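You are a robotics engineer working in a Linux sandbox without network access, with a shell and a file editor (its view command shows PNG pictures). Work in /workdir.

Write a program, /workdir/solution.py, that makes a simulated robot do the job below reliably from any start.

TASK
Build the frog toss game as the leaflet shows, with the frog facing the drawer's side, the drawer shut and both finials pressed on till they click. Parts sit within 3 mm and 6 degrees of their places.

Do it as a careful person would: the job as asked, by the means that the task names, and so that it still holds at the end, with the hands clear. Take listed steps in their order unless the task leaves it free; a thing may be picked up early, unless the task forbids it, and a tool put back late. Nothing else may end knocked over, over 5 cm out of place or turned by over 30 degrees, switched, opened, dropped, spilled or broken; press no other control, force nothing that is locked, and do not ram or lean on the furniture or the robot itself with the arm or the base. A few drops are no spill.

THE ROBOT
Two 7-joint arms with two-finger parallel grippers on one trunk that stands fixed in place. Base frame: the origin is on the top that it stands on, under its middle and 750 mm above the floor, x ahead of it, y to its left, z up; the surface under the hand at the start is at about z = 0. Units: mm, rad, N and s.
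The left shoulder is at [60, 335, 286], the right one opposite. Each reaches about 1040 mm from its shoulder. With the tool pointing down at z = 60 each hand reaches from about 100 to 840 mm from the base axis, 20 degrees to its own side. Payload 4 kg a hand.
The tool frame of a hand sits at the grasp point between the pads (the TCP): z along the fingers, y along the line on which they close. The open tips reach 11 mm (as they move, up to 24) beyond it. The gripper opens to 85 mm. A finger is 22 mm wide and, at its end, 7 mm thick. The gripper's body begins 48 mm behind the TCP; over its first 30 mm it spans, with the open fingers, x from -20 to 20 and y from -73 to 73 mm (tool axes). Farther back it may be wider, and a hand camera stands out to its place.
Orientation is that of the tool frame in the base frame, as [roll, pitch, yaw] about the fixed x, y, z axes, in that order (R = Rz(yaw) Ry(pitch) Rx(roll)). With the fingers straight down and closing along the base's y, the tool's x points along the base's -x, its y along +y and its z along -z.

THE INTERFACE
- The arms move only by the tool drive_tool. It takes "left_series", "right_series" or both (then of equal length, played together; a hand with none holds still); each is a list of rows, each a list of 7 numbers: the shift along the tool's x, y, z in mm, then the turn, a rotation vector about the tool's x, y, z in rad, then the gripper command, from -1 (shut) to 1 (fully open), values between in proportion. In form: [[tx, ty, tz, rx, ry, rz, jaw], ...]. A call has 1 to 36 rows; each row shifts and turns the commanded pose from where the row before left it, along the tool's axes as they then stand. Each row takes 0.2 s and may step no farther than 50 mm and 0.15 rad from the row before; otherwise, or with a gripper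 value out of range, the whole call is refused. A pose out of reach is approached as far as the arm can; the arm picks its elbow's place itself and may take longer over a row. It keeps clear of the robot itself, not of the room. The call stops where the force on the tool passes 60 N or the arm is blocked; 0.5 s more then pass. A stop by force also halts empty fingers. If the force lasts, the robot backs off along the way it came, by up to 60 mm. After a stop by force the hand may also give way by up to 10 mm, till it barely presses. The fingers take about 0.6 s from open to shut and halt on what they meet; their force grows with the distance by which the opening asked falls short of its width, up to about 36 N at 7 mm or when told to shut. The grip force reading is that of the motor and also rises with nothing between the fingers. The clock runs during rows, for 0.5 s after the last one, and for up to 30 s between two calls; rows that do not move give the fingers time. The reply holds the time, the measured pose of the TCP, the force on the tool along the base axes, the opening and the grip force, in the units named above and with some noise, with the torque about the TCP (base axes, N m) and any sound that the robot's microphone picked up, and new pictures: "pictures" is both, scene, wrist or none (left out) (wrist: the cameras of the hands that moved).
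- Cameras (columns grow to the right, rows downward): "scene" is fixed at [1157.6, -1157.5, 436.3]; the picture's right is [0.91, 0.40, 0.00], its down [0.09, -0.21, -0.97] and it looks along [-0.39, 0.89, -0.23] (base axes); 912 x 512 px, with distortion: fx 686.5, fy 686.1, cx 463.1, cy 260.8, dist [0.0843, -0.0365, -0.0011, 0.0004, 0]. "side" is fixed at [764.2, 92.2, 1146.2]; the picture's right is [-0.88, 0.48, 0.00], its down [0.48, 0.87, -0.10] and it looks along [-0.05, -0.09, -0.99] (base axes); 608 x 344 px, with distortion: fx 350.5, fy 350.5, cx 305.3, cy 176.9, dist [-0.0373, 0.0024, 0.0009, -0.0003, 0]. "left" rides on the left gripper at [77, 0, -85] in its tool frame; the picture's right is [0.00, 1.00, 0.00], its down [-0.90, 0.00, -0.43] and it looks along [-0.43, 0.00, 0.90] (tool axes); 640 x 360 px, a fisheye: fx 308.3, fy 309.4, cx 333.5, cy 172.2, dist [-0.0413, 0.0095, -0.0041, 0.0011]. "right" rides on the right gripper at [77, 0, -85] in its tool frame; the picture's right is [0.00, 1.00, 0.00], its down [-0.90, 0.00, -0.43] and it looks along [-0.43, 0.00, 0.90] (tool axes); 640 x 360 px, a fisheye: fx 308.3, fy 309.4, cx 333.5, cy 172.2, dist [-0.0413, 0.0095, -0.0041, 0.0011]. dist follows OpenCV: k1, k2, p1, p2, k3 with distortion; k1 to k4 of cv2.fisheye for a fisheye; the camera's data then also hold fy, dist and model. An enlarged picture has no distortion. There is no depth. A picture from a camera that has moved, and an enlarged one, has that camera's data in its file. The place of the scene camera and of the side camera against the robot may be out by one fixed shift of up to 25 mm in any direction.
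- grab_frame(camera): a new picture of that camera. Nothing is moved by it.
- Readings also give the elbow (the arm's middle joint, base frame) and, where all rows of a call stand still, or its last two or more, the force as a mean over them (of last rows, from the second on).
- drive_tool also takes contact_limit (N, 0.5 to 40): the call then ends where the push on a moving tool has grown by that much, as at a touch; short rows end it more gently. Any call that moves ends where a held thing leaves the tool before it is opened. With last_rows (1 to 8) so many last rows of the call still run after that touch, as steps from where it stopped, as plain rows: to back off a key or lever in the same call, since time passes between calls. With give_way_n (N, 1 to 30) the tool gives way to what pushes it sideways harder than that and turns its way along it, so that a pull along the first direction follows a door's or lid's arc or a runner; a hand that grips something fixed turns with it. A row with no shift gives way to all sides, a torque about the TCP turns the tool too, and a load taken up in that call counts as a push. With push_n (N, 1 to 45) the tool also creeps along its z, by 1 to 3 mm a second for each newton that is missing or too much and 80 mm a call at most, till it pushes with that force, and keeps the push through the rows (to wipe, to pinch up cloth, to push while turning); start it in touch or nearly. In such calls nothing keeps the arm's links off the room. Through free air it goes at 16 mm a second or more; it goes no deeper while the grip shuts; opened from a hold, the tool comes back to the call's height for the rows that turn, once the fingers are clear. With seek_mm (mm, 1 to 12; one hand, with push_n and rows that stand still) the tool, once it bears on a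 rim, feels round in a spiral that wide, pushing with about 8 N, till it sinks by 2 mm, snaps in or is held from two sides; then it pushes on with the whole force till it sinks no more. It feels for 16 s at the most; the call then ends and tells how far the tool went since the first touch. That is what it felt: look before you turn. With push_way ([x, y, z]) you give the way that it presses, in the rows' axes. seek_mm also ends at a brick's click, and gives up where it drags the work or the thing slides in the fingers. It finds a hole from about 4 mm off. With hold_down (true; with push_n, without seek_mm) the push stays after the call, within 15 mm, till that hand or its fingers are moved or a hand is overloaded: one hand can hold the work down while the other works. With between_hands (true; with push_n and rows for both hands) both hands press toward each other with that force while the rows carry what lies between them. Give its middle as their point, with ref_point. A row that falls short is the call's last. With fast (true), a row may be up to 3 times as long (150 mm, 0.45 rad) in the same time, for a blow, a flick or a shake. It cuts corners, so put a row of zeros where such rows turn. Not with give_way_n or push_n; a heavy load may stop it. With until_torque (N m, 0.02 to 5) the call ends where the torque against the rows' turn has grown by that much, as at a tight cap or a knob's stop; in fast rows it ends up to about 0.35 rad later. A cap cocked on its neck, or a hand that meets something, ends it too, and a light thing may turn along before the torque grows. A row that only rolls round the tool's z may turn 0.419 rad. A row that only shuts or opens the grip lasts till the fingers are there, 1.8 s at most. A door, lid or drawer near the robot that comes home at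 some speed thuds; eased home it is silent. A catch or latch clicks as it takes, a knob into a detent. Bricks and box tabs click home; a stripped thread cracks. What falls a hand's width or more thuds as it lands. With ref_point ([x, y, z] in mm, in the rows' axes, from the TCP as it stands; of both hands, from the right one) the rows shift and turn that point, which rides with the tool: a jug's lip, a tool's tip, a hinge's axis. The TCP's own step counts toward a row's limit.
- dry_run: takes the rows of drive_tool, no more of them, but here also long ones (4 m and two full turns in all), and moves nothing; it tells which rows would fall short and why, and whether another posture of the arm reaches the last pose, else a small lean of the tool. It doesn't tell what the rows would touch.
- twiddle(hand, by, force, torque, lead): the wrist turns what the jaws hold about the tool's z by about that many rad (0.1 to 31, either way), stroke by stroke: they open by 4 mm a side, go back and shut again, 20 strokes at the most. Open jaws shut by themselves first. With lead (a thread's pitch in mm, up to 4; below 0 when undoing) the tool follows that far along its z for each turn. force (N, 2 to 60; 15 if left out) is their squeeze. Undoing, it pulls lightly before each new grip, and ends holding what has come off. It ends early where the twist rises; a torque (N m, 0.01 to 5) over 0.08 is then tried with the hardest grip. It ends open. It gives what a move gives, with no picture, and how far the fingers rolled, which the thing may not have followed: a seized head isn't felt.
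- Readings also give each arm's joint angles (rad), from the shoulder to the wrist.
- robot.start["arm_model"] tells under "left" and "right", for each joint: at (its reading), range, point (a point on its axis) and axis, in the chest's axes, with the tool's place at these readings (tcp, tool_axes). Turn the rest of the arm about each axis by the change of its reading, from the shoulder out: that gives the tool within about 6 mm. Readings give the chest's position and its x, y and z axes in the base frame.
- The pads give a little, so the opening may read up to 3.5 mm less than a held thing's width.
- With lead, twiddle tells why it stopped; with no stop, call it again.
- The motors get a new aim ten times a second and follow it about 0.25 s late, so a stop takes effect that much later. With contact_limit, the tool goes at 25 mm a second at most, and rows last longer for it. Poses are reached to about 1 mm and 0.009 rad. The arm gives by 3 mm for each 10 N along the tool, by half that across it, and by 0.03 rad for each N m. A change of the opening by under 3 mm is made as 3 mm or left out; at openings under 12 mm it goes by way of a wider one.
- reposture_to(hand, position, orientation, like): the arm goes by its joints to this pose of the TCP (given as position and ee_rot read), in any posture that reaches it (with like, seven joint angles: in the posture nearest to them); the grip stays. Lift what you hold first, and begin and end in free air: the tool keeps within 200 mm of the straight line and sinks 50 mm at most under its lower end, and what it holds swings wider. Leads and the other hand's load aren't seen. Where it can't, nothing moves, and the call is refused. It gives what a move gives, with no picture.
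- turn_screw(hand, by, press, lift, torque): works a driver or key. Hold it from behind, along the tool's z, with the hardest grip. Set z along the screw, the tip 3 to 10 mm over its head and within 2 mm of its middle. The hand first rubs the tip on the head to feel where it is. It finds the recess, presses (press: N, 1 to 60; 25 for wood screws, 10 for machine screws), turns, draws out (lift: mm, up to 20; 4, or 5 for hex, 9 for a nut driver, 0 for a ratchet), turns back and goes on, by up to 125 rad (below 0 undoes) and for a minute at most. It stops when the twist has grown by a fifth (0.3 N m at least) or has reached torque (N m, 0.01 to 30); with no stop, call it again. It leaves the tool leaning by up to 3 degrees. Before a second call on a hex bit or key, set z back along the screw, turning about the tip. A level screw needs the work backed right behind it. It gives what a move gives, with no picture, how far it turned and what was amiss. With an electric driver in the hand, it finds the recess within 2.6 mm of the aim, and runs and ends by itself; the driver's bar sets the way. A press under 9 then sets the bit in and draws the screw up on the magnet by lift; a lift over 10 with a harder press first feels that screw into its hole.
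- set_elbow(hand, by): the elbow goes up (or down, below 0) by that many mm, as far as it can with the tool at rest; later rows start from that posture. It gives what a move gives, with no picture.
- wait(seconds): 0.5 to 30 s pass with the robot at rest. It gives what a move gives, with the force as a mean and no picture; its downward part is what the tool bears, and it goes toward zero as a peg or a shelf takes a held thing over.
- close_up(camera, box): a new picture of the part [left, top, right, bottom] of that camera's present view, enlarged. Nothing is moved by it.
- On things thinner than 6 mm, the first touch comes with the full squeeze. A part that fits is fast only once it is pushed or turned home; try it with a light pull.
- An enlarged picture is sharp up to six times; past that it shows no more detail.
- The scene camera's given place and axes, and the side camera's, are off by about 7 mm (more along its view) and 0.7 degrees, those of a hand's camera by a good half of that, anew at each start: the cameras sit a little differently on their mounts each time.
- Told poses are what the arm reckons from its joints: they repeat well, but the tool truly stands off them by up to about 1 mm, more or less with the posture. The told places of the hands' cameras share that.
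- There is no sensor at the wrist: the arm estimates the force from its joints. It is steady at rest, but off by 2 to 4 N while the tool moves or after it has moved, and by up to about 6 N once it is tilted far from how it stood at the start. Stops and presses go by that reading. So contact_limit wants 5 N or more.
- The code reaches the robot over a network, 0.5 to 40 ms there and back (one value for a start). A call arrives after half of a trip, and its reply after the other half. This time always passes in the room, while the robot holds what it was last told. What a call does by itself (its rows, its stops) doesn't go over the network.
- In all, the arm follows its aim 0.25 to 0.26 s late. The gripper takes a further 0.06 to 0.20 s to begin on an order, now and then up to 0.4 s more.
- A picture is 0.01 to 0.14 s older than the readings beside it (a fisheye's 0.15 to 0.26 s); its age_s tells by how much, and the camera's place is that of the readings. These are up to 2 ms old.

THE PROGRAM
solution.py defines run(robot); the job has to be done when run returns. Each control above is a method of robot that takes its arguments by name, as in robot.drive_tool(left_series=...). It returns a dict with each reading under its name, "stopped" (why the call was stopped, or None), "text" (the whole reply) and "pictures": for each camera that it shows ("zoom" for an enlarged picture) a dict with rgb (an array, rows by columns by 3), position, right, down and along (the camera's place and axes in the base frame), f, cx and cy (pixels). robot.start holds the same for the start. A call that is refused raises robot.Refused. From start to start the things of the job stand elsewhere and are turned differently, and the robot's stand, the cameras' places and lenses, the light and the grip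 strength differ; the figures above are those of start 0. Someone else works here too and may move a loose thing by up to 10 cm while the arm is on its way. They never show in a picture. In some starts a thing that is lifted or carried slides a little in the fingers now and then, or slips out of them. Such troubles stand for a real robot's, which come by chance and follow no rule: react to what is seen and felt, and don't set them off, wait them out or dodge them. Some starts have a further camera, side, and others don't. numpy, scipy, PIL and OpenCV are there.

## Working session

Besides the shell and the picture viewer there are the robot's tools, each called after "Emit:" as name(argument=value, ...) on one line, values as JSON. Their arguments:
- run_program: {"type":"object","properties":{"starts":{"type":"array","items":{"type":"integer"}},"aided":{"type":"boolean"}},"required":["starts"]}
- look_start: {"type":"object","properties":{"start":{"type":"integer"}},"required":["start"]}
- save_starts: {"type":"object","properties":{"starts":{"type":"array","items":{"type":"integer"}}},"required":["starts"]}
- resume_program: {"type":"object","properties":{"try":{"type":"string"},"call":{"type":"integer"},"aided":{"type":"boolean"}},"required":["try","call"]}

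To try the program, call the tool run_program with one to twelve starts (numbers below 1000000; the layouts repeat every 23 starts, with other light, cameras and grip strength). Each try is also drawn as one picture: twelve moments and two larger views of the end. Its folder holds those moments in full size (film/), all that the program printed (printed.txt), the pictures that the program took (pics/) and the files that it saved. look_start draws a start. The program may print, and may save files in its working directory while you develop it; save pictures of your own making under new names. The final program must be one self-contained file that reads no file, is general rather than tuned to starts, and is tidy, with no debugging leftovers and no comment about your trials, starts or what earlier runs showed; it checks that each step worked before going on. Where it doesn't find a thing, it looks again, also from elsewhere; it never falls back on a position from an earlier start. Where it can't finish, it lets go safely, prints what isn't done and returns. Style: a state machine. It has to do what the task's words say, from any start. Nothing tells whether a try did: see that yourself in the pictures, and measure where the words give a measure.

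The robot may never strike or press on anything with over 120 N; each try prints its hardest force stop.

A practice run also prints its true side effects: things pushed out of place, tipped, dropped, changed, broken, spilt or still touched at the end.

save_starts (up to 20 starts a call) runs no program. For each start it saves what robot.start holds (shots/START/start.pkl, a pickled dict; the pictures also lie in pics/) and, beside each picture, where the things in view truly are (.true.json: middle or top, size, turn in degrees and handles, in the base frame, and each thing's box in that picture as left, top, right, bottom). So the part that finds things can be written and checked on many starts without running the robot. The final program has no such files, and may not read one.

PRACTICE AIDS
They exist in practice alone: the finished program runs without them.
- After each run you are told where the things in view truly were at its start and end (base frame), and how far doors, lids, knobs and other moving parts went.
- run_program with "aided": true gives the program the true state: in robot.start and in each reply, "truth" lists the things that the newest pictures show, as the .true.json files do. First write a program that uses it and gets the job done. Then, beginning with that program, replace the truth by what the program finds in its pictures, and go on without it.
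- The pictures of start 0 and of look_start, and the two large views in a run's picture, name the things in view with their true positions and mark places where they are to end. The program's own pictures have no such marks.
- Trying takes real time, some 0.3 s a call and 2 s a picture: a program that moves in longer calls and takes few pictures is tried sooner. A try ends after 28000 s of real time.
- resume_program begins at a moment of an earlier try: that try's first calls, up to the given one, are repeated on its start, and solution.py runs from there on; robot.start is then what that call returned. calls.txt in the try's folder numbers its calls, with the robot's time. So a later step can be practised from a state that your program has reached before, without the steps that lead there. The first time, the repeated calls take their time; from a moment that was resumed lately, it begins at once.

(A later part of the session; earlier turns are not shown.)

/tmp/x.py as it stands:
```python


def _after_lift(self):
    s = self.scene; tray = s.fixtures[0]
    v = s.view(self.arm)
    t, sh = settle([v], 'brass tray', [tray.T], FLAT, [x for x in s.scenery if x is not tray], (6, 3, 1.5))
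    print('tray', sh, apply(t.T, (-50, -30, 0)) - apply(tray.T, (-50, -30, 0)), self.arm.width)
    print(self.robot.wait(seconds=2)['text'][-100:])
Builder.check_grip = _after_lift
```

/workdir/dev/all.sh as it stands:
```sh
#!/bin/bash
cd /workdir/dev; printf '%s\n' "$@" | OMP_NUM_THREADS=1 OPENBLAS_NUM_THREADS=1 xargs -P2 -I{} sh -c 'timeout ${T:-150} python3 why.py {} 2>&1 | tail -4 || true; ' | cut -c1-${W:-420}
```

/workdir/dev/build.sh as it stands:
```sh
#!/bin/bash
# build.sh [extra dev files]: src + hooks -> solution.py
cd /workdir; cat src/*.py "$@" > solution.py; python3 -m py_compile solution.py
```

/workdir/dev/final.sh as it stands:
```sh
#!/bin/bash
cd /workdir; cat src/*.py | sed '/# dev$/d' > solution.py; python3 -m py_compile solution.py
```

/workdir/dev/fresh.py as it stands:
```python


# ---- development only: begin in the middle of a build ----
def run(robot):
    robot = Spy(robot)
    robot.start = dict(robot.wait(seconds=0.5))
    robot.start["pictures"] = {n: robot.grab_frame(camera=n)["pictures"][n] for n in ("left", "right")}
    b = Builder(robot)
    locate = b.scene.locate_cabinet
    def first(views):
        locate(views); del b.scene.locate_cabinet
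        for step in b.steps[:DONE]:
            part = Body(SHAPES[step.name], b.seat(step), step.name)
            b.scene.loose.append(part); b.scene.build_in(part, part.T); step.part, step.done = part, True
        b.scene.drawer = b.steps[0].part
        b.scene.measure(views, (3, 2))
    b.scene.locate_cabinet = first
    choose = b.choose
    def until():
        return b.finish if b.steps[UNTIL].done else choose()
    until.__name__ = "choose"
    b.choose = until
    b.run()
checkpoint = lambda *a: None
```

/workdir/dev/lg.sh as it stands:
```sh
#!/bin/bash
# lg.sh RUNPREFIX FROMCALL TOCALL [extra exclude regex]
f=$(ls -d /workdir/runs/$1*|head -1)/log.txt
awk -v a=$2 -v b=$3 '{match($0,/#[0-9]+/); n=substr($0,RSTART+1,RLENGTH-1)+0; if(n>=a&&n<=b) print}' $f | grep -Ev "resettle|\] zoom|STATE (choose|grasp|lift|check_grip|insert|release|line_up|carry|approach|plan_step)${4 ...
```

```bash
cd /workdir && cat src/80_builder.py
```

```text
# --------------------------------------------------------------------------------------
# The state machine. Each state does one thing, checks it, and gives the next state.
# --------------------------------------------------------------------------------------

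MOST_SETBACKS = 15      # for one step of the leaflet
HOVER = 22.0            # a part is carried to this far in front of its place
FINIAL_PUSH = 18.0      # N; under a harder push the finial would slide in the fingers
SEEN = 0.5              # a thing is where it is expected if this share of its edges is found
WELL_SEEN = 0.85        # with less, a held part may have slid in the fingers


def held_chain(name, grip, point):
    """A chain for a held part's pose in the tool's frame. Flat pads leave a flat part few ways to move."""
    degrees = {"frog": 8, "finial": (8, 8, 0.01), "wheel": (15, 4, 3)}.get(name)
    if degrees:
        return [Joint(grip @ shift(*point), 3, degrees), shift(*-point)]
    return loose(grip, apply(grip, point), (3, 0.8, 3), (0.7, 5, 0.7))


def slips(arm, pinch):
    """The ways in which the held part may have slid and swung about the pinched point, in the tool's frame."""
    down, axis = unit(-arm.T[2, :3] * [1, 0, 1]), arm.grip[:3, 0] if arm.load.name == "wheel" else EY
    return [shift(*(pinch + mm * down)) @ turn(axis, degrees) @ shift(*-pinch)
            for mm in (0, 7, 14, 21, 28, -7) for degrees in (0, -9, 9, -18, 18, -28, 28, -40, 40)]


class Builder:

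    def __init__(self, robot):
        self.robot, self.scene, self.steps = robot, Scene(robot), leaflet_steps()
        self.plan = self.origin = self.hold = self.last_seen = None
        self.barred, self.cabinet_way, self.cabinet_moves = [], None, 0

    def run(self):
        state = self.survey
        while state:
            log("STATE", state.__name__, self.step and self.step.name)  # dev
            checkpoint(self, state)  # dev
            try:
                state = state()
            except Exception as trouble:     # a setback, a refused call, or a reckoning that didn't work out
                if not isinstance(trouble, Setback): log("EXCEPTION", __import__("traceback").format_exc())  # dev
                state = self.after(trouble, self.recover)

    @property
    def step(self):
        """The first step of the leaflet that isn't done."""
        return next((step for step in self.steps if not step.done), None)

    @property
    def arm(self):
        return self.plan.arm

    def after(self, trouble, state):
        """Notes a setback; gives the state that deals with it, unless there were too many."""
        step = self.step or self.steps[-1]
        step.setbacks += 1
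        print(f"{step.name}: {trouble}")
        log("SETBACK", trouble)  # dev
        return state if step.setbacks <= MOST_SETBACKS else self.give_up

    def seat(self, step):
        """The step's place, as it is in the base frame now."""
        return (step.base.part if step.base else self.scene.cabinet).T @ step.place

    def way(self, step):
        return self.scene.cabinet.T[:3, :3] @ step.way

    def goal(self, step):
        """Where the hand is to leave the step's part."""
        return self.seat(step) @ shift(0, -DRAWER_LEFT_OUT, 1.5) if step.name == "drawer" else self.seat(step)

    def seated(self, part):
        """The pose that the part has if it sits in the step's place."""
        if part.name in ("drawer", "wheel"):
            return part.T
        return min((self.seat(self.step) @ symmetry for symmetry in KINDS[part.name][2]), key=lambda T: apart(T, part.T)[1])

    def candidates(self):
        """The loose parts for this step. One that lies on the cabinet has to go first."""
        parts = [part for part in self.scene.loose if part.name == self.step.name]
        return [part for part in parts if within(self.scene.cabinet, part.middle, -10)] or parts

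    def goals(self):
        """All the poses in which the part fits the step's place, and the vector to where it comes from."""
        step = self.step
        return [self.goal(step) @ symmetry for symmetry in step.turns], -self.way(step) * (step.stroke + HOVER)

    def choose_symmetry(self):
        """Of the turns in which the held part fits its place, takes the one that keeps the hand as it was planned."""
        step, plan = self.step, self.plan
        plan.symmetry = min(step.turns, key=lambda S: apart(self.goal(step) @ S @ inv(self.arm.grip), plan.target @ plan.tool)[1])

    def tool_before_entry(self, gap, lift=0.0):
        """The tool's pose with the held part lined up, this far from entering its place."""
        step = self.step
        part = moved(self.goal(step) @ self.plan.symmetry, lift * EZ - self.way(step) * (step.stroke + gap))
        return part @ inv(self.arm.grip)

    # ---- finding and planning ----

    def survey(self):
        if self.plan and self.arm.load:
            return self.put_back
        self.scene.survey()
        return self.choose

    def choose(self):
        """Decides what is to be done next."""
        scene, step = self.scene, self.step
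        if any(arm.load for arm in scene.arms):
            return self.check_grip
        if not step:
            return self.inspect
        if step.part:
            return self.shut_drawer if step.name == "drawer" else self.press_finial
        if not self.candidates():
            return self.search
        for part in self.candidates():
            if step.takes(part, self.goal(step)):
                scene.build_in(part, self.seated(part))
                return self.accept(part)
        lies_flat = step.name == "drawer" and angle(scene.drawer.T[:3, 2], EZ) < 8     # if not, it may lean on the cabinet
        return self.make_room if lies_flat else self.plan_step

    def search(self):
        """Looks for a missing part: where it was last seen, then all over the table."""
        scene, name = self.scene, self.step.name
        spots = [] if self.last_seen is None else [self.last_seen]
        spots += [None] + [body.middle for body in [scene.cabinet] + scene.fixtures[:2]]
        for spot in spots:
            scene.survey() if spot is None else scene.search(spot)
            if scene.missing(name) <= 0 or (spot is None and self.candidates()):
                return self.choose
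        self.step.setbacks += 3
        return self.after("it wasn't found", self.choose)

    def make_room(self):
        """Sees to it that the cabinet stands where the drawer can go in and the hands can work."""
        scene, cabinet = self.scene, self.scene.cabinet
        others = [body for body in scene.obstacles if body is not cabinet]
        for place, in_the_way in cabinet_places(cabinet, scene.table, others, 12 + 25 * self.cabinet_moves)[::3]:
            log("place", show(place), [b.name for b in in_the_way])  # dev
            if in_the_way:
                lane = Body(Shape([box(150, (-300, 115), (0, 50), UNKNOWN)], 1e3), place)
                self.plan = self.plan_rest(in_the_way[0], also=[lane])
            elif apart(place, cabinet.T)[0] < 0.5 and apart(place, cabinet.T)[1] < 0.5:
                return self.plan_step
            else:
                self.plan, self.cabinet_way = cabinet_plan(scene.arms, cabinet, place, others, self.barred) or (None, None)
            if self.plan:
                return self.approach
        return self.plan_step

    def plan_rest(self, part, goals=(), came_from=None, also=()):
        """A plan to put a part down on a free spot, the better to take it to a goal from there."""
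        scene = self.scene
        spots = free_spots(scene.table, [b for b in scene.obstacles if b is not part] + list(also), [part.middle, scene.cabinet.middle], 3)
        return rest_plan(scene.arms, part, spots, scene.obstacles, self.barred, goals, came_from)

    def plan_step(self):
        """Chooses the part, the hand and the grasp. A part that can't go to its place at once is put down
        another way first, or handed over."""
        scene, (goals, came_from) = self.scene, self.goals()
        parts = self.candidates()
        self.plan = best_plan(scene.arms, parts, [(goal, 0) for goal in goals], scene.obstacles, came_from, True, self.barred)
        for part in parts if not self.plan or self.plan.cost > 11 else ():
            if part.name in RESTS:
                detour = self.plan_rest(part, goals[::len(goals) // 8 + 1], came_from)
                if detour and (not self.plan or detour.cost < self.plan.cost + 2 * self.plan.final):
                    self.plan = detour
            elif part.name in BOARDS:
                self.plan = self.plan or lifting_plan(scene.arms, part, goals, scene.obstacles, came_from, self.barred)
        return self.approach if self.plan else self.after("no grasp was found", self.free_part)

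    def free_part(self):
        """Gives the fingers room at a part: it is slid away from what is beside it, or a loose neighbour is put elsewhere."""
        scene, part = self.scene, self.candidates()[0]
        sliding = slide_plan(scene.arms, part, scene.obstacles, scene.table)
        if sliding:
            touch, slide, dragged = sliding
            arm, (first, *_, last) = self.shut_fingers_at(touch)
            if dragged:
                arm.creep(moved(first, -12 * EZ), 2.0, 5)
                arm.straight(moved(arm.aim, -3.5 * EZ))
            arm.creep(moved(arm.aim, (last - first)[:3, 3]), 4.0, 15 if dragged else 10)
            log("dragged" if dragged else "pushed", slide, (arm.T - last)[:3, 3], arm.force)  # dev
            if not dragged:
                arm.straight(moved(arm.aim, -RUN_UP * unit(slide)))
            arm.straight(moved(arm.aim, STANDOFF * EZ), rest=2)
            arm.resettle()
            before, part.T = part.T, moved(part.T, slide)
            if not scene.look_again(part, [before]):
                scene.search(part.middle)
            return self.choose
        neighbours = [body for body in scene.loose if body is not part and body.name in RESTS]
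        distances = {body: gaps(spheres_at(apply(part.T, part.shape.marks)), [body], 90, table=False).min() for body in neighbours}
        for body in sorted(neighbours, key=distances.get):
            self.plan = self.plan_rest(body) if distances[body] < 70 else None
            if self.plan:
                return self.approach
        return self.survey

    # ---- taking a part ----

    def approach(self):
        """Takes the open hand in front of the part, and looks whether it is still there."""
        scene, plan, arm, part = self.scene, self.plan, self.arm, self.plan.part
        arm.opening, self.last_seen = plan.opening, part.middle
        self.barred.append((arm.side, part.T @ plan.tool))     # should it fail, another grasp comes first
        scene.go(arm, part.T @ plan.tool @ shift(z=-STANDOFF))
        view = scene.view(arm, apply(part.T, plan.point), min(2 * part.shape.radius + 60, 200))
        others = [body for body in scene.scenery if body is not part]
        spreads = ((3, 3, 0.1), (0.02, 0.02, 2)) if part is scene.cabinet else ((3, 3, 0.8), (1.5, 1.5, 4))
        found, share = settle([view], part.name, spins(part), spreads, others, (4, 2, 1))
        log("standoff", part.name, round(share, 2), found.middle - part.middle, round(apart(found.T, part.T)[1], 1))  # dev
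        snap("standoff", [view], [found], others)  # dev
        mm, degrees = apart(respun([view], found, others), part.T)
        if share < SEEN or degrees > 70:
            return self.after(f"the {part.name} isn't where it was", self.look_again)
        part.T = found.T
        if mm > 8 or degrees > 12:
            self.barred.pop()
            return self.after(f"the {part.name} lies otherwise than expected", self.choose)
        return self.grasp

    def look_again(self):
        if self.plan.part is self.scene.cabinet:
            return self.survey
        seat = self.goal(self.step) @ self.plan.symmetry
        near_seat = self.plan.final and np.linalg.norm(seat[:3, 3] - self.plan.part.T[:3, 3]) < 30
        if not self.scene.look_again(self.plan.part, [seat] * int(near_seat)):
            self.scene.search(self.last_seen)
        return self.choose

    def grasp(self):
        if not self.take(self.plan):
            return self.after(f"the fingers missed the {self.plan.part.name}", self.look_again)
        self.origin = self.plan.part.T
        return self.shift_cabinet if self.plan.part is self.scene.cabinet else self.lift

    def take(self, plan):
        """Brings the open fingers round the part and shuts them. If they hold it, this is the plan from now on."""
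        arm, part, tool = plan.arm, plan.part, plan.part.T @ plan.tool
        arm.straight(tool @ shift(z=20 - STANDOFF))
        reached = arm.creep(tool @ shift(z=-6), 4.0, 10) and arm.creep(arm.corrected(tool), 3.0, 10)
        if reached and part.name in BOARDS and plan.width > BOARD and not plan.slanting:
            if not arm.creep(arm.aim @ shift(z=7), 1.0, 5):     # at a board's edges the tips feel for what it lies on
                arm.straight(arm.aim @ shift(z=finger_tip(plan.opening) - finger_tip(plan.width) - 0.8), rest=1)
            tool = arm.T
        if reached:
            arm.shut_on(plan.width)
        log("grasp", reached, arm.width, plan.width, (inv(tool) @ arm.T)[:3, 3], arm.force)  # dev
        least = BOARD - 5.5 if plan.slanting else plan.width - (9 if part.name == "wheel" else 5.5)
        if not reached or not least < arm.width < plan.width + 5:
            arm.let_go(plan.opening)
            return False
        arm.load, arm.grip, arm.held_width, arm.clicked = part, inv(tool) @ part.T, arm.width, False
        if plan.slanting:
            arm.grip, arm.held_width = inv(squared(plan.tool, plan.width)), BOARD - 2
        self.plan, self.hold = plan, held_chain(part.name, arm.grip, plan.point)
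        return True

    def lift(self):
        """Lifts the part, if can be till it is clear of what it lay against."""
        arm, space = self.arm, self.scene.space(self.arm)
        poses = [moved(arm.aim, mm * EZ) for mm in (40, 65, 90, 120, 150) + (185, 220, 255) * self.plan.slanting]
        possible = poses if self.plan.slanting else itertools.takewhile(lambda T: space.clear(T, -3), poses)
        if not arm.creep(next((T for T in possible if space.clear(T, 10)), poses[0]), 4.0, 25):
            raise Setback(f"the {arm.load.name} didn't come up: {arm.stopped}")
        return self.check_grip

    def check_grip(self):
        """Tells by the opening whether the part is still in the hand."""
        arm, plan = self.arm, self.plan
        if arm.width < min(arm.held_width - 1.5, 4):
            return self.dropped
        if plan.failures > 1:
            return self.put_back
        return self.carry if plan.final else self.put_down if plan.part.name in RESTS else self.hold_up

    def measure_grip(self, ahead):
        """Fits the held part, and what lies up to the vector ahead of it, in the cameras of both hands."""
< truncated lines 286-370 >
...eading(board.T))
        return self.regrasped(self.check_grip)

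    def regrasped(self, state):
        """Counts a change of grasp; gives the next state, unless there were too many."""
        self.step.regrasps += 1
        return state if self.step.regrasps < 4 else self.after(f"the {self.plan.part.name} is hard to turn over", state)

    # ---- putting down ----

    def shift_cabinet(self):
        """Lifts the cabinet a little, takes it to its new place and looks where it has come to stand."""
        arm, cabinet = self.arm, self.scene.cabinet
        stops = [arm.aim] + [T @ inv(arm.grip) for T in self.cabinet_way]
        legs = [Leg(A, B) for A, B in zip(stops, stops[1:])]
        if not arm.can_follow(legs):
            arm.let_go(self.plan.release)
            return self.after("the arm can't take the cabinet that way", self.choose)
        if not arm.follow([T for leg in legs for T in leg.steps(0.4)]):
            raise Setback(f"the cabinet didn't get to its place: {arm.stopped}")
        self.cabinet_moves += 1
        log("carried", arm.force, arm.width, (arm.T - arm.aim)[:3, 3])  # dev
        down = moved(arm.aim, (self.origin @ inv(arm.grip) - arm.aim)[2, 3] * EZ)
        arm.straight(moved(down, 10 * EZ), 0.4)
        arm.creep(down, 2.0, 30)
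        log("set down", arm.force, arm.width, (arm.T - arm.aim)[:3, 3])  # dev
        cabinet.T = shift(*cabinet.T[:2, 3]) @ turn(EZ, heading(cabinet.T))
        arm.let_go(self.plan.release)
        views = self.scene.look_round(apply(cabinet.T, (0, 0, DECK)), 330, 2, (), cabinet, (330,), (50, 65), [arm])
        before = cabinet.T  # dev
        self.scene.locate_cabinet(views)
        log("cabinet now", show(cabinet.T), np.array(apart(before, cabinet.T)))  # dev
        return self.choose

    def put_down(self):
        """Lowers the held part to its rest, lets go and looks how it has come to lie."""
        part = self.plan.part
        self.lower(self.plan.target)
        part.rests.append(self.plan.target[2, :3])
        return self.regrasped(self.look_again)

    def lower(self, target):
        arm = self.arm
        tool = target @ inv(arm.grip)
        self.scene.go(arm, moved(tool, (20 + SAG) * EZ))
        arm.creep(moved(tool, -0.5 * EZ), 2.5, 7)
        log("lowered", (arm.T - tool)[:3, 3], arm.force)  # dev
        self.last_seen = arm.load.middle
        arm.let_go(self.plan.release)

    # ---- building a part in ----

    def carry(self):
        """Takes the part over its place, and the other hand to where it can watch."""
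        scene, arm = self.scene, self.arm
        self.choose_symmetry()
        hover = [self.tool_before_entry(HOVER, lift) for lift in (SAG, SAG / 2, 0)]
        scene.go(arm, next((T for T in hover if posture(arm.side, T)[2] > 0.03), hover[-1]))
        self.watch()
        return self.line_up

    def watch(self):
        scene, arm, part, step = self.scene, self.arm, self.plan.part, self.step
        seated = self.tool_before_entry(-step.stroke)
        passing = [Body(arm.gripper.shape, T) for T in (seated, between(arm.aim, seated, 0.5), seated @ shift(z=-STANDOFF))]
        points = apply(self.tool_before_entry(6) @ arm.grip, leading_corners(part.name))
        points = np.vstack([points, points + 10 * self.way(step) + 5 * EZ, part.middle])
        hidden_by = [body for body in scene.obstacles if body is not part]
        closing, far = arm.T[:3, 1], 170 + 1.2 * part.shape.radius

        def worth(sights):
            return -14 * np.abs(np.abs(sights @ closing) - 0.72) + 8 * sights[:, 2]

        distances, above = (far, far + 60, far + 130), np.array([part.middle, part.middle + part.shape.radius * self.way(step) + 60 * EZ])
        legs = scene.find_vantage(scene.other(arm), points, hidden_by, worth, distances, (20, 30, 42), passing)
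        if legs is None:
            legs = scene.find_vantage(scene.other(arm), above, hidden_by, worth, np.add(distances, 60), (35, 50, 65), passing)
        scene.travel(scene.other(arm), legs)
        log("watch", legs and unit(points.mean(0) - (scene.other(arm).T @ arm.camera)[:3, 3]), closing)  # dev

    def line_up(self):
        """Measures the part against its place and corrects, till it is right in front of it."""
        arm, plan, part, step = self.arm, self.plan, self.plan.part, self.step
        for _ in range(5):
            shares = self.measure_entry()
            if shares[step.base.part if step.base else self.scene.cabinet] < 0.35 and not plan.cabinet_checked:
                return self.after("its place isn't seen where it was", self.find_cabinet)
            if shares[part] < 0.35:
                plan.failures += 1
                return self.after(f"the {part.name} isn't seen in the hand", self.check_grip)
            self.choose_symmetry()
            tool = self.tool_before_entry(6)
            mm, degrees = apart(tool @ arm.grip, part.T)
            log("line up", (tool @ arm.grip - part.T)[:3, 3], round(degrees, 2))  # dev
            if mm < 2.5 and degrees < 1.5:
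                break
            aside = np.linalg.norm(np.cross((tool - arm.T)[:3, 3], self.way(step)))
            if not arm.creep(tool if degrees < 4 and aside < 8 else self.tool_before_entry(HOVER), 5.0, 12, rest=2):
                return self.back_off
        return self.insert

    def on_course(self, depth):
        """Measures whether the held part has got this deep, unswerved."""
        self.measure_entry()
        mm, degrees = apart(self.tool_before_entry(-depth) @ self.arm.grip, self.plan.part.T)
        log("on course", depth, round(mm, 2), round(degrees, 2), self.arm.force)  # dev
        return mm < 3 and degrees < 2.5

    def insert(self):
        """Leads the part in. A board swings in the fingers rather than push back, so it is watched through its gates."""
        arm, part, step = self.arm, self.plan.part, self.step
        board, going = step.name in BOARDS, True
        for gate in step.gates:
            if gate and not (arm.creep(self.tool_before_entry(6 - gate), 3.0, 12) and self.on_course(gate - 6)):
                return self.back_off
            arm.creep(self.tool_before_entry(2 - gate), 2.0, 12)
            log("entry", (arm.T - arm.aim)[:3, 3], arm.force)  # dev
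            going = arm.creep(arm.corrected(self.tool_before_entry(-gate - min(step.stroke + 1, 10))), 1.5, 9 if board else 16)
            log("entered", (arm.T - arm.aim)[:3, 3], arm.force)  # dev
            if board and not self.on_course(gate + 10):
                return self.back_off
        if board or (going and step.stroke > 9):
            arm.creep(self.tool_before_entry(-step.stroke - 1), 3.0, 12)
        log("inserted", (arm.T - self.tool_before_entry(-step.stroke))[:3, 3], arm.force)  # dev
        if board or (step.name == "finial" and arm.clicked):
            return self.release
        self.measure_entry()
        short = (self.goal(step) - part.T)[:3, 3] @ self.way(step)
        log("short", round(short, 2), (inv(self.goal(step) @ self.plan.symmetry) @ part.T)[:3, 3], round(misfit(part.name, part.T, self.goal(step))[1], 2))  # dev
        if short > {"drawer": 15, "finial": step.stroke - 2}.get(step.name, 2.5):
            return self.back_off
        return self.push_finial if step.name == "finial" else self.release

    def back_off(self):
        arm = self.arm
        arm.creep(moved(arm.aim, self.way(self.step) * ((self.tool_before_entry(10) - arm.T)[:3, 3] @ self.way(self.step))), 3.0, 25, rest=2)
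        arm.resettle()
        self.plan.failures += 0.5
        return self.after(f"the {self.plan.part.name} didn't go in", self.check_grip)

    def push_finial(self):
        """Pushes the finial on as hard as the fingers' hold allows."""
        self.arm.press(FINIAL_PUSH)
        log("push", self.arm.force, self.arm.T[:3, 3], self.arm.width)  # dev
        return self.release

    def release(self):
        """Lets go of the part, and looks whether it sits in its place."""
        scene, step, part = self.scene, self.step, self.plan.part
        self.arm.let_go(self.plan.release)
        self.last_seen, step.clicked = part.middle, part.name == "finial" and self.arm.clicked
        scene.build_in(part, self.seated(part))
        if self.look_at(part) > SEEN and step.takes(part, self.goal(step)) or step.clicked:
            return self.accept(part)
        scene.take_out(part)
        return self.after(f"the {part.name} doesn't sit in its place", self.look_again)

    def accept(self, part):
        step = self.step
        step.part, self.barred = part, []
        step.done = step.name != "drawer" and (step.name != "finial" or step.clicked)
        return self.choose

    def look_at(self, part):
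        """Measures a built-in part from where the hands are. Gives the share of its edges found."""
        scene = self.scene
        views = [scene.view(arm, part.middle, 2 * part.shape.radius + 75, Joint(np.eye(4), 1.0, 0.15)) for arm in scene.arms]
        views = [view for view in views if view]
        share = scene.measure(views, (4, 2, 1))[part]
        part.T = respun(views, part, scene.scenery)
        log("check", part.name, len(views), round(share, 2), (inv(self.seat(self.step)) @ part.T)[:3, 3], np.array(misfit(part.name, part.T, self.seat(self.step))))  # dev
        snap("check", views, [part, scene.cabinet], scene.scenery)  # dev
        return share

    def shut_fingers_at(self, touch):
        """Takes the shut fingers of an arm to the first of some poses."""
        if not touch:
            raise Setback("no hand can get there")
        arm, (first, *_) = touch
        arm.opening = 0
        self.scene.go(arm, first @ shift(z=-STANDOFF))
        if not arm.creep(first, 5.0, 12):
            raise Setback("something is in the fingers' way")
        return touch

    def shut_drawer(self):
        """Pushes the knob with the side of the shut fingers."""
        scene, step, drawer, way = self.scene, self.step, self.step.part, self.way(self.step)
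        tools = [shift(0, -42 - abs(lean) / 6, 22) @ turn(EY, aside) @ turn(EX, lean) @ shift(z=12) @ turn(EZ, degrees) @ DOWN
                 for degrees in (-90, 90) for lean in (0, 12, 24, -12, -20) for aside in (0, -15, 15, -30, 30)]
        pushes = [(drawer.T @ shift(y=-10) @ tool, self.seat(step) @ tool) for tool in tools]
        arm, (_, home) = self.shut_fingers_at(easiest_touch(scene.arms, drawer, pushes, scene.obstacles))
        arm.creep(moved(home, -8 * way), 4.0, 15)
        arm.creep(moved(home, 2.5 * way), 1.5, 25)
        log("shut", (arm.T - home)[:3, 3], arm.force)  # dev
        scene.built[drawer].reset(step.place @ shift(y=min((arm.T - home)[:3, 3] @ way, 0)))
        arm.straight(moved(arm.aim, -12 * way))
        arm.straight(arm.aim @ shift(z=-STANDOFF), rest=2)
        arm.resettle()
        step.done = self.look_at(drawer) > SEEN and self.drawer_gap() < 1.5
        return self.choose if step.done else self.after("the drawer isn't shut", self.choose)

    def drawer_gap(self):
        step = self.steps[0]
        return (self.seat(step) - step.part.T)[:3, 3] @ self.way(step)

    def press_finial(self):
        """Presses on the finial's top with the shut fingers till it clicks."""
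        scene, step, finial = self.scene, self.step, self.step.part
        top = self.seat(step) @ shift(z=finial.shape.high[2] + finger_tip(0) + 10)
        tools = [[top @ turn(EZ, degrees) @ turn(EY, lean) @ DOWN] for degrees in range(0, 360, 30) for lean in (0, -8, 8)]
        arm, _ = self.shut_fingers_at(easiest_touch(scene.arms, finial, tools, scene.obstacles))
        arm.clicked = False
        arm.creep(moved(arm.aim, -11 * EZ), 2.0, 8)
        for force in (30, 45):
            if not arm.clicked:
                arm.press(force)
                log("press", force, arm.force, arm.T[:3, 3] - top[:3, 3], arm.width)  # dev
        arm.straight(moved(arm.aim, STANDOFF * EZ), rest=2)
        arm.resettle()
        share = self.look_at(finial)
        step.done = arm.clicked or (step.setbacks > 0 and share > SEEN and misfit("finial", finial.T, self.seat(step))[0] < 1)
        return self.choose if step.done else self.after("the finial didn't click", self.choose)

    # ---- trouble, and the end ----

    def recover(self):
        for arm in self.scene.arms:
            if arm.T[2, 3] < 200:
                arm.creep(moved(arm.T, 40 * EZ), 5.0, 20, rest=2)
            arm.resettle()
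        if self.plan and self.arm.load:
            self.plan.failures += 1
            return self.check_grip if self.plan.cabinet_checked or self.arm.width < 1 else self.find_cabinet
        return self.survey

    def put_back(self):
        """Puts the held part back where it came from, to take it another way."""
        self.lower(self.origin)
        return self.look_again

    def give_up(self):
        """Puts what a hand holds back where it came from, or failing that, straight down."""
            if self.plan and self.arm.load:
                self.lower(self.origin)
        for arm in self.scene.arms:
                if arm.load:
                    arm.creep(moved(arm.aim, -arm.load.vertices[:, 2].min() * EZ), 3.0, 7)
                    arm.let_go(min(arm.width + 12, OPEN))
        return self.finish

    def inspect(self):
        """Looks at the finished game from several sides. A step whose part isn't seen in its place is taken up again."""
        scene, first = self.scene, self.steps[0]
        views = scene.look_round(apply(scene.cabinet.T, (0, -10, DECK + 20)), 380, 4, (), scene.cabinet, (400,), (45, 60))
        shares = scene.measure(views, (4, 2, 1))
        log("inspect", len(views), np.array(list(shares.values())), np.array(misfit("drawer", first.part.T, self.seat(first))))  # dev
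        snap("inspect", views, list(scene.built), scene.scenery)  # dev
        if shares[scene.cabinet] < SEEN:
            return self.after("the cabinet isn't where it was", self.survey)
        if shares[first.part] > SEEN and self.drawer_gap() > 1.5:
            first.done = False
            return self.after("it has come open", self.choose)
        for step in self.steps:
            if shares[step.part] < SEEN and not step.doubted:
                part, step.part, step.done, step.doubted, self.last_seen = step.part, None, False, True, step.part.middle
                scene.take_out(part)
                scene.look_again(part)
                return self.after("it isn't seen in its place", self.choose)
        return self.finish

    def finish(self):
        for arm in self.scene.arms:
                self.scene.park(arm)
        undone = [step.name for step in self.steps if not step.done]
        print("Not done: " + ", ".join(undone) if undone else "The game is built.")


def run(robot):
    robot = Spy(robot)  # dev
    Builder(robot).run()
```

```bash
cd /workdir; printf '\nDONE, UNTIL = 6, 6\n' > /tmp/x.py && dev/build.sh dev/hook.py dev/fresh.py /tmp/x.py && tail -5 solution.py
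```

```text
    b.choose = until
    b.run()
checkpoint = lambda *a: None

DONE, UNTIL = 6, 6
```

Emit:
resume_program(try="033_start304", call=331)

```text
start 304: the program ran to its end; ended at 787 s after 181 calls; force stops 0; side effects: none; picture: runs/034_start304/film.png
truly, at the start (base frame, mm): frog game cabinet middle [562.0, -90.0, 48.0], turned -13.0 degrees; short post middle [489.0, 78.0, 38.0], turned -103.0 degrees; short post middle [656.0, 67.0, 30.0], turned 176.0 degrees; tall post middle [633.0, 112.0, 77.0], turned 95.0 degrees; tall post middle [697.0, 117.0, 77.0], turned 95.0 degrees; back board middle [591.0, 304.0, 61.0], turned -175.0 degrees; front rail middle [595.0, 262.0, 23.0], turned -175.0 degrees; side fence middle [633.0, 223.0, 58.0], turned -175.0 degrees; side fence middle [637.0, 181.0, 58.0], turned -175.0 degrees; brass bridge middle [660.0, -463.0, 31.0], turned -11.0 degrees; brass bridge middle [666.0, -405.0, 34.0], turned 88.0 degrees; brass frog middle [741.0, -357.0, 30.0], turned -113.0 degrees; paddle wheel middle [602.0, -368.0, 30.0], turned 88.0 degrees; token drawer middle [491.0, -394.0, 30.0], turned 88.0 degrees; finial middle [642.0, -546.0, 12.0], turned 179.0 degrees; finial middle [599.0, -448.0, 20.0], turned 88.0 degrees
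truly, at the end (base frame, mm): frog game cabinet middle [420.0, -90.0, 48.0], turned 80.0 degrees; short post middle [452.0, 93.0, 19.0], turned -104.0 degrees; short post middle [656.0, 67.0, 30.0], turned 176.0 degrees; tall post middle [320.0, -189.0, 120.0], turned -10.0 degrees; tall post middle [361.0, 39.0, 120.0], turned -100.0 degrees; back board middle [591.0, 304.0, 61.0], turned -175.0 degrees; front rail middle [595.0, 262.0, 23.0], turned -175.0 degrees; side fence middle [633.0, 223.0, 58.0], turned -175.0 degrees; side fence middle [637.0, 181.0, 58.0], turned -175.0 degrees; brass bridge middle [444.0, -159.0, 82.0], turned 80.0 degrees; brass bridge middle [467.0, -33.0, 82.0], turned -100.0 degrees; brass frog middle [387.0, -84.0, 88.0], turned 79.0 degrees; paddle wheel middle [459.0, -97.0, 88.0], turned -100.0 degrees; token drawer middle [455.0, -96.0, 32.0], turned 80.0 degrees; finial middle [642.0, -546.0, 12.0], turned 179.0 degrees; finial middle [599.0, -448.0, 20.0], turned 88.0 degrees
tall post: no grasp was found
Not done: short post, short post, back board, front rail, side fence, side fence, finial, finial
```

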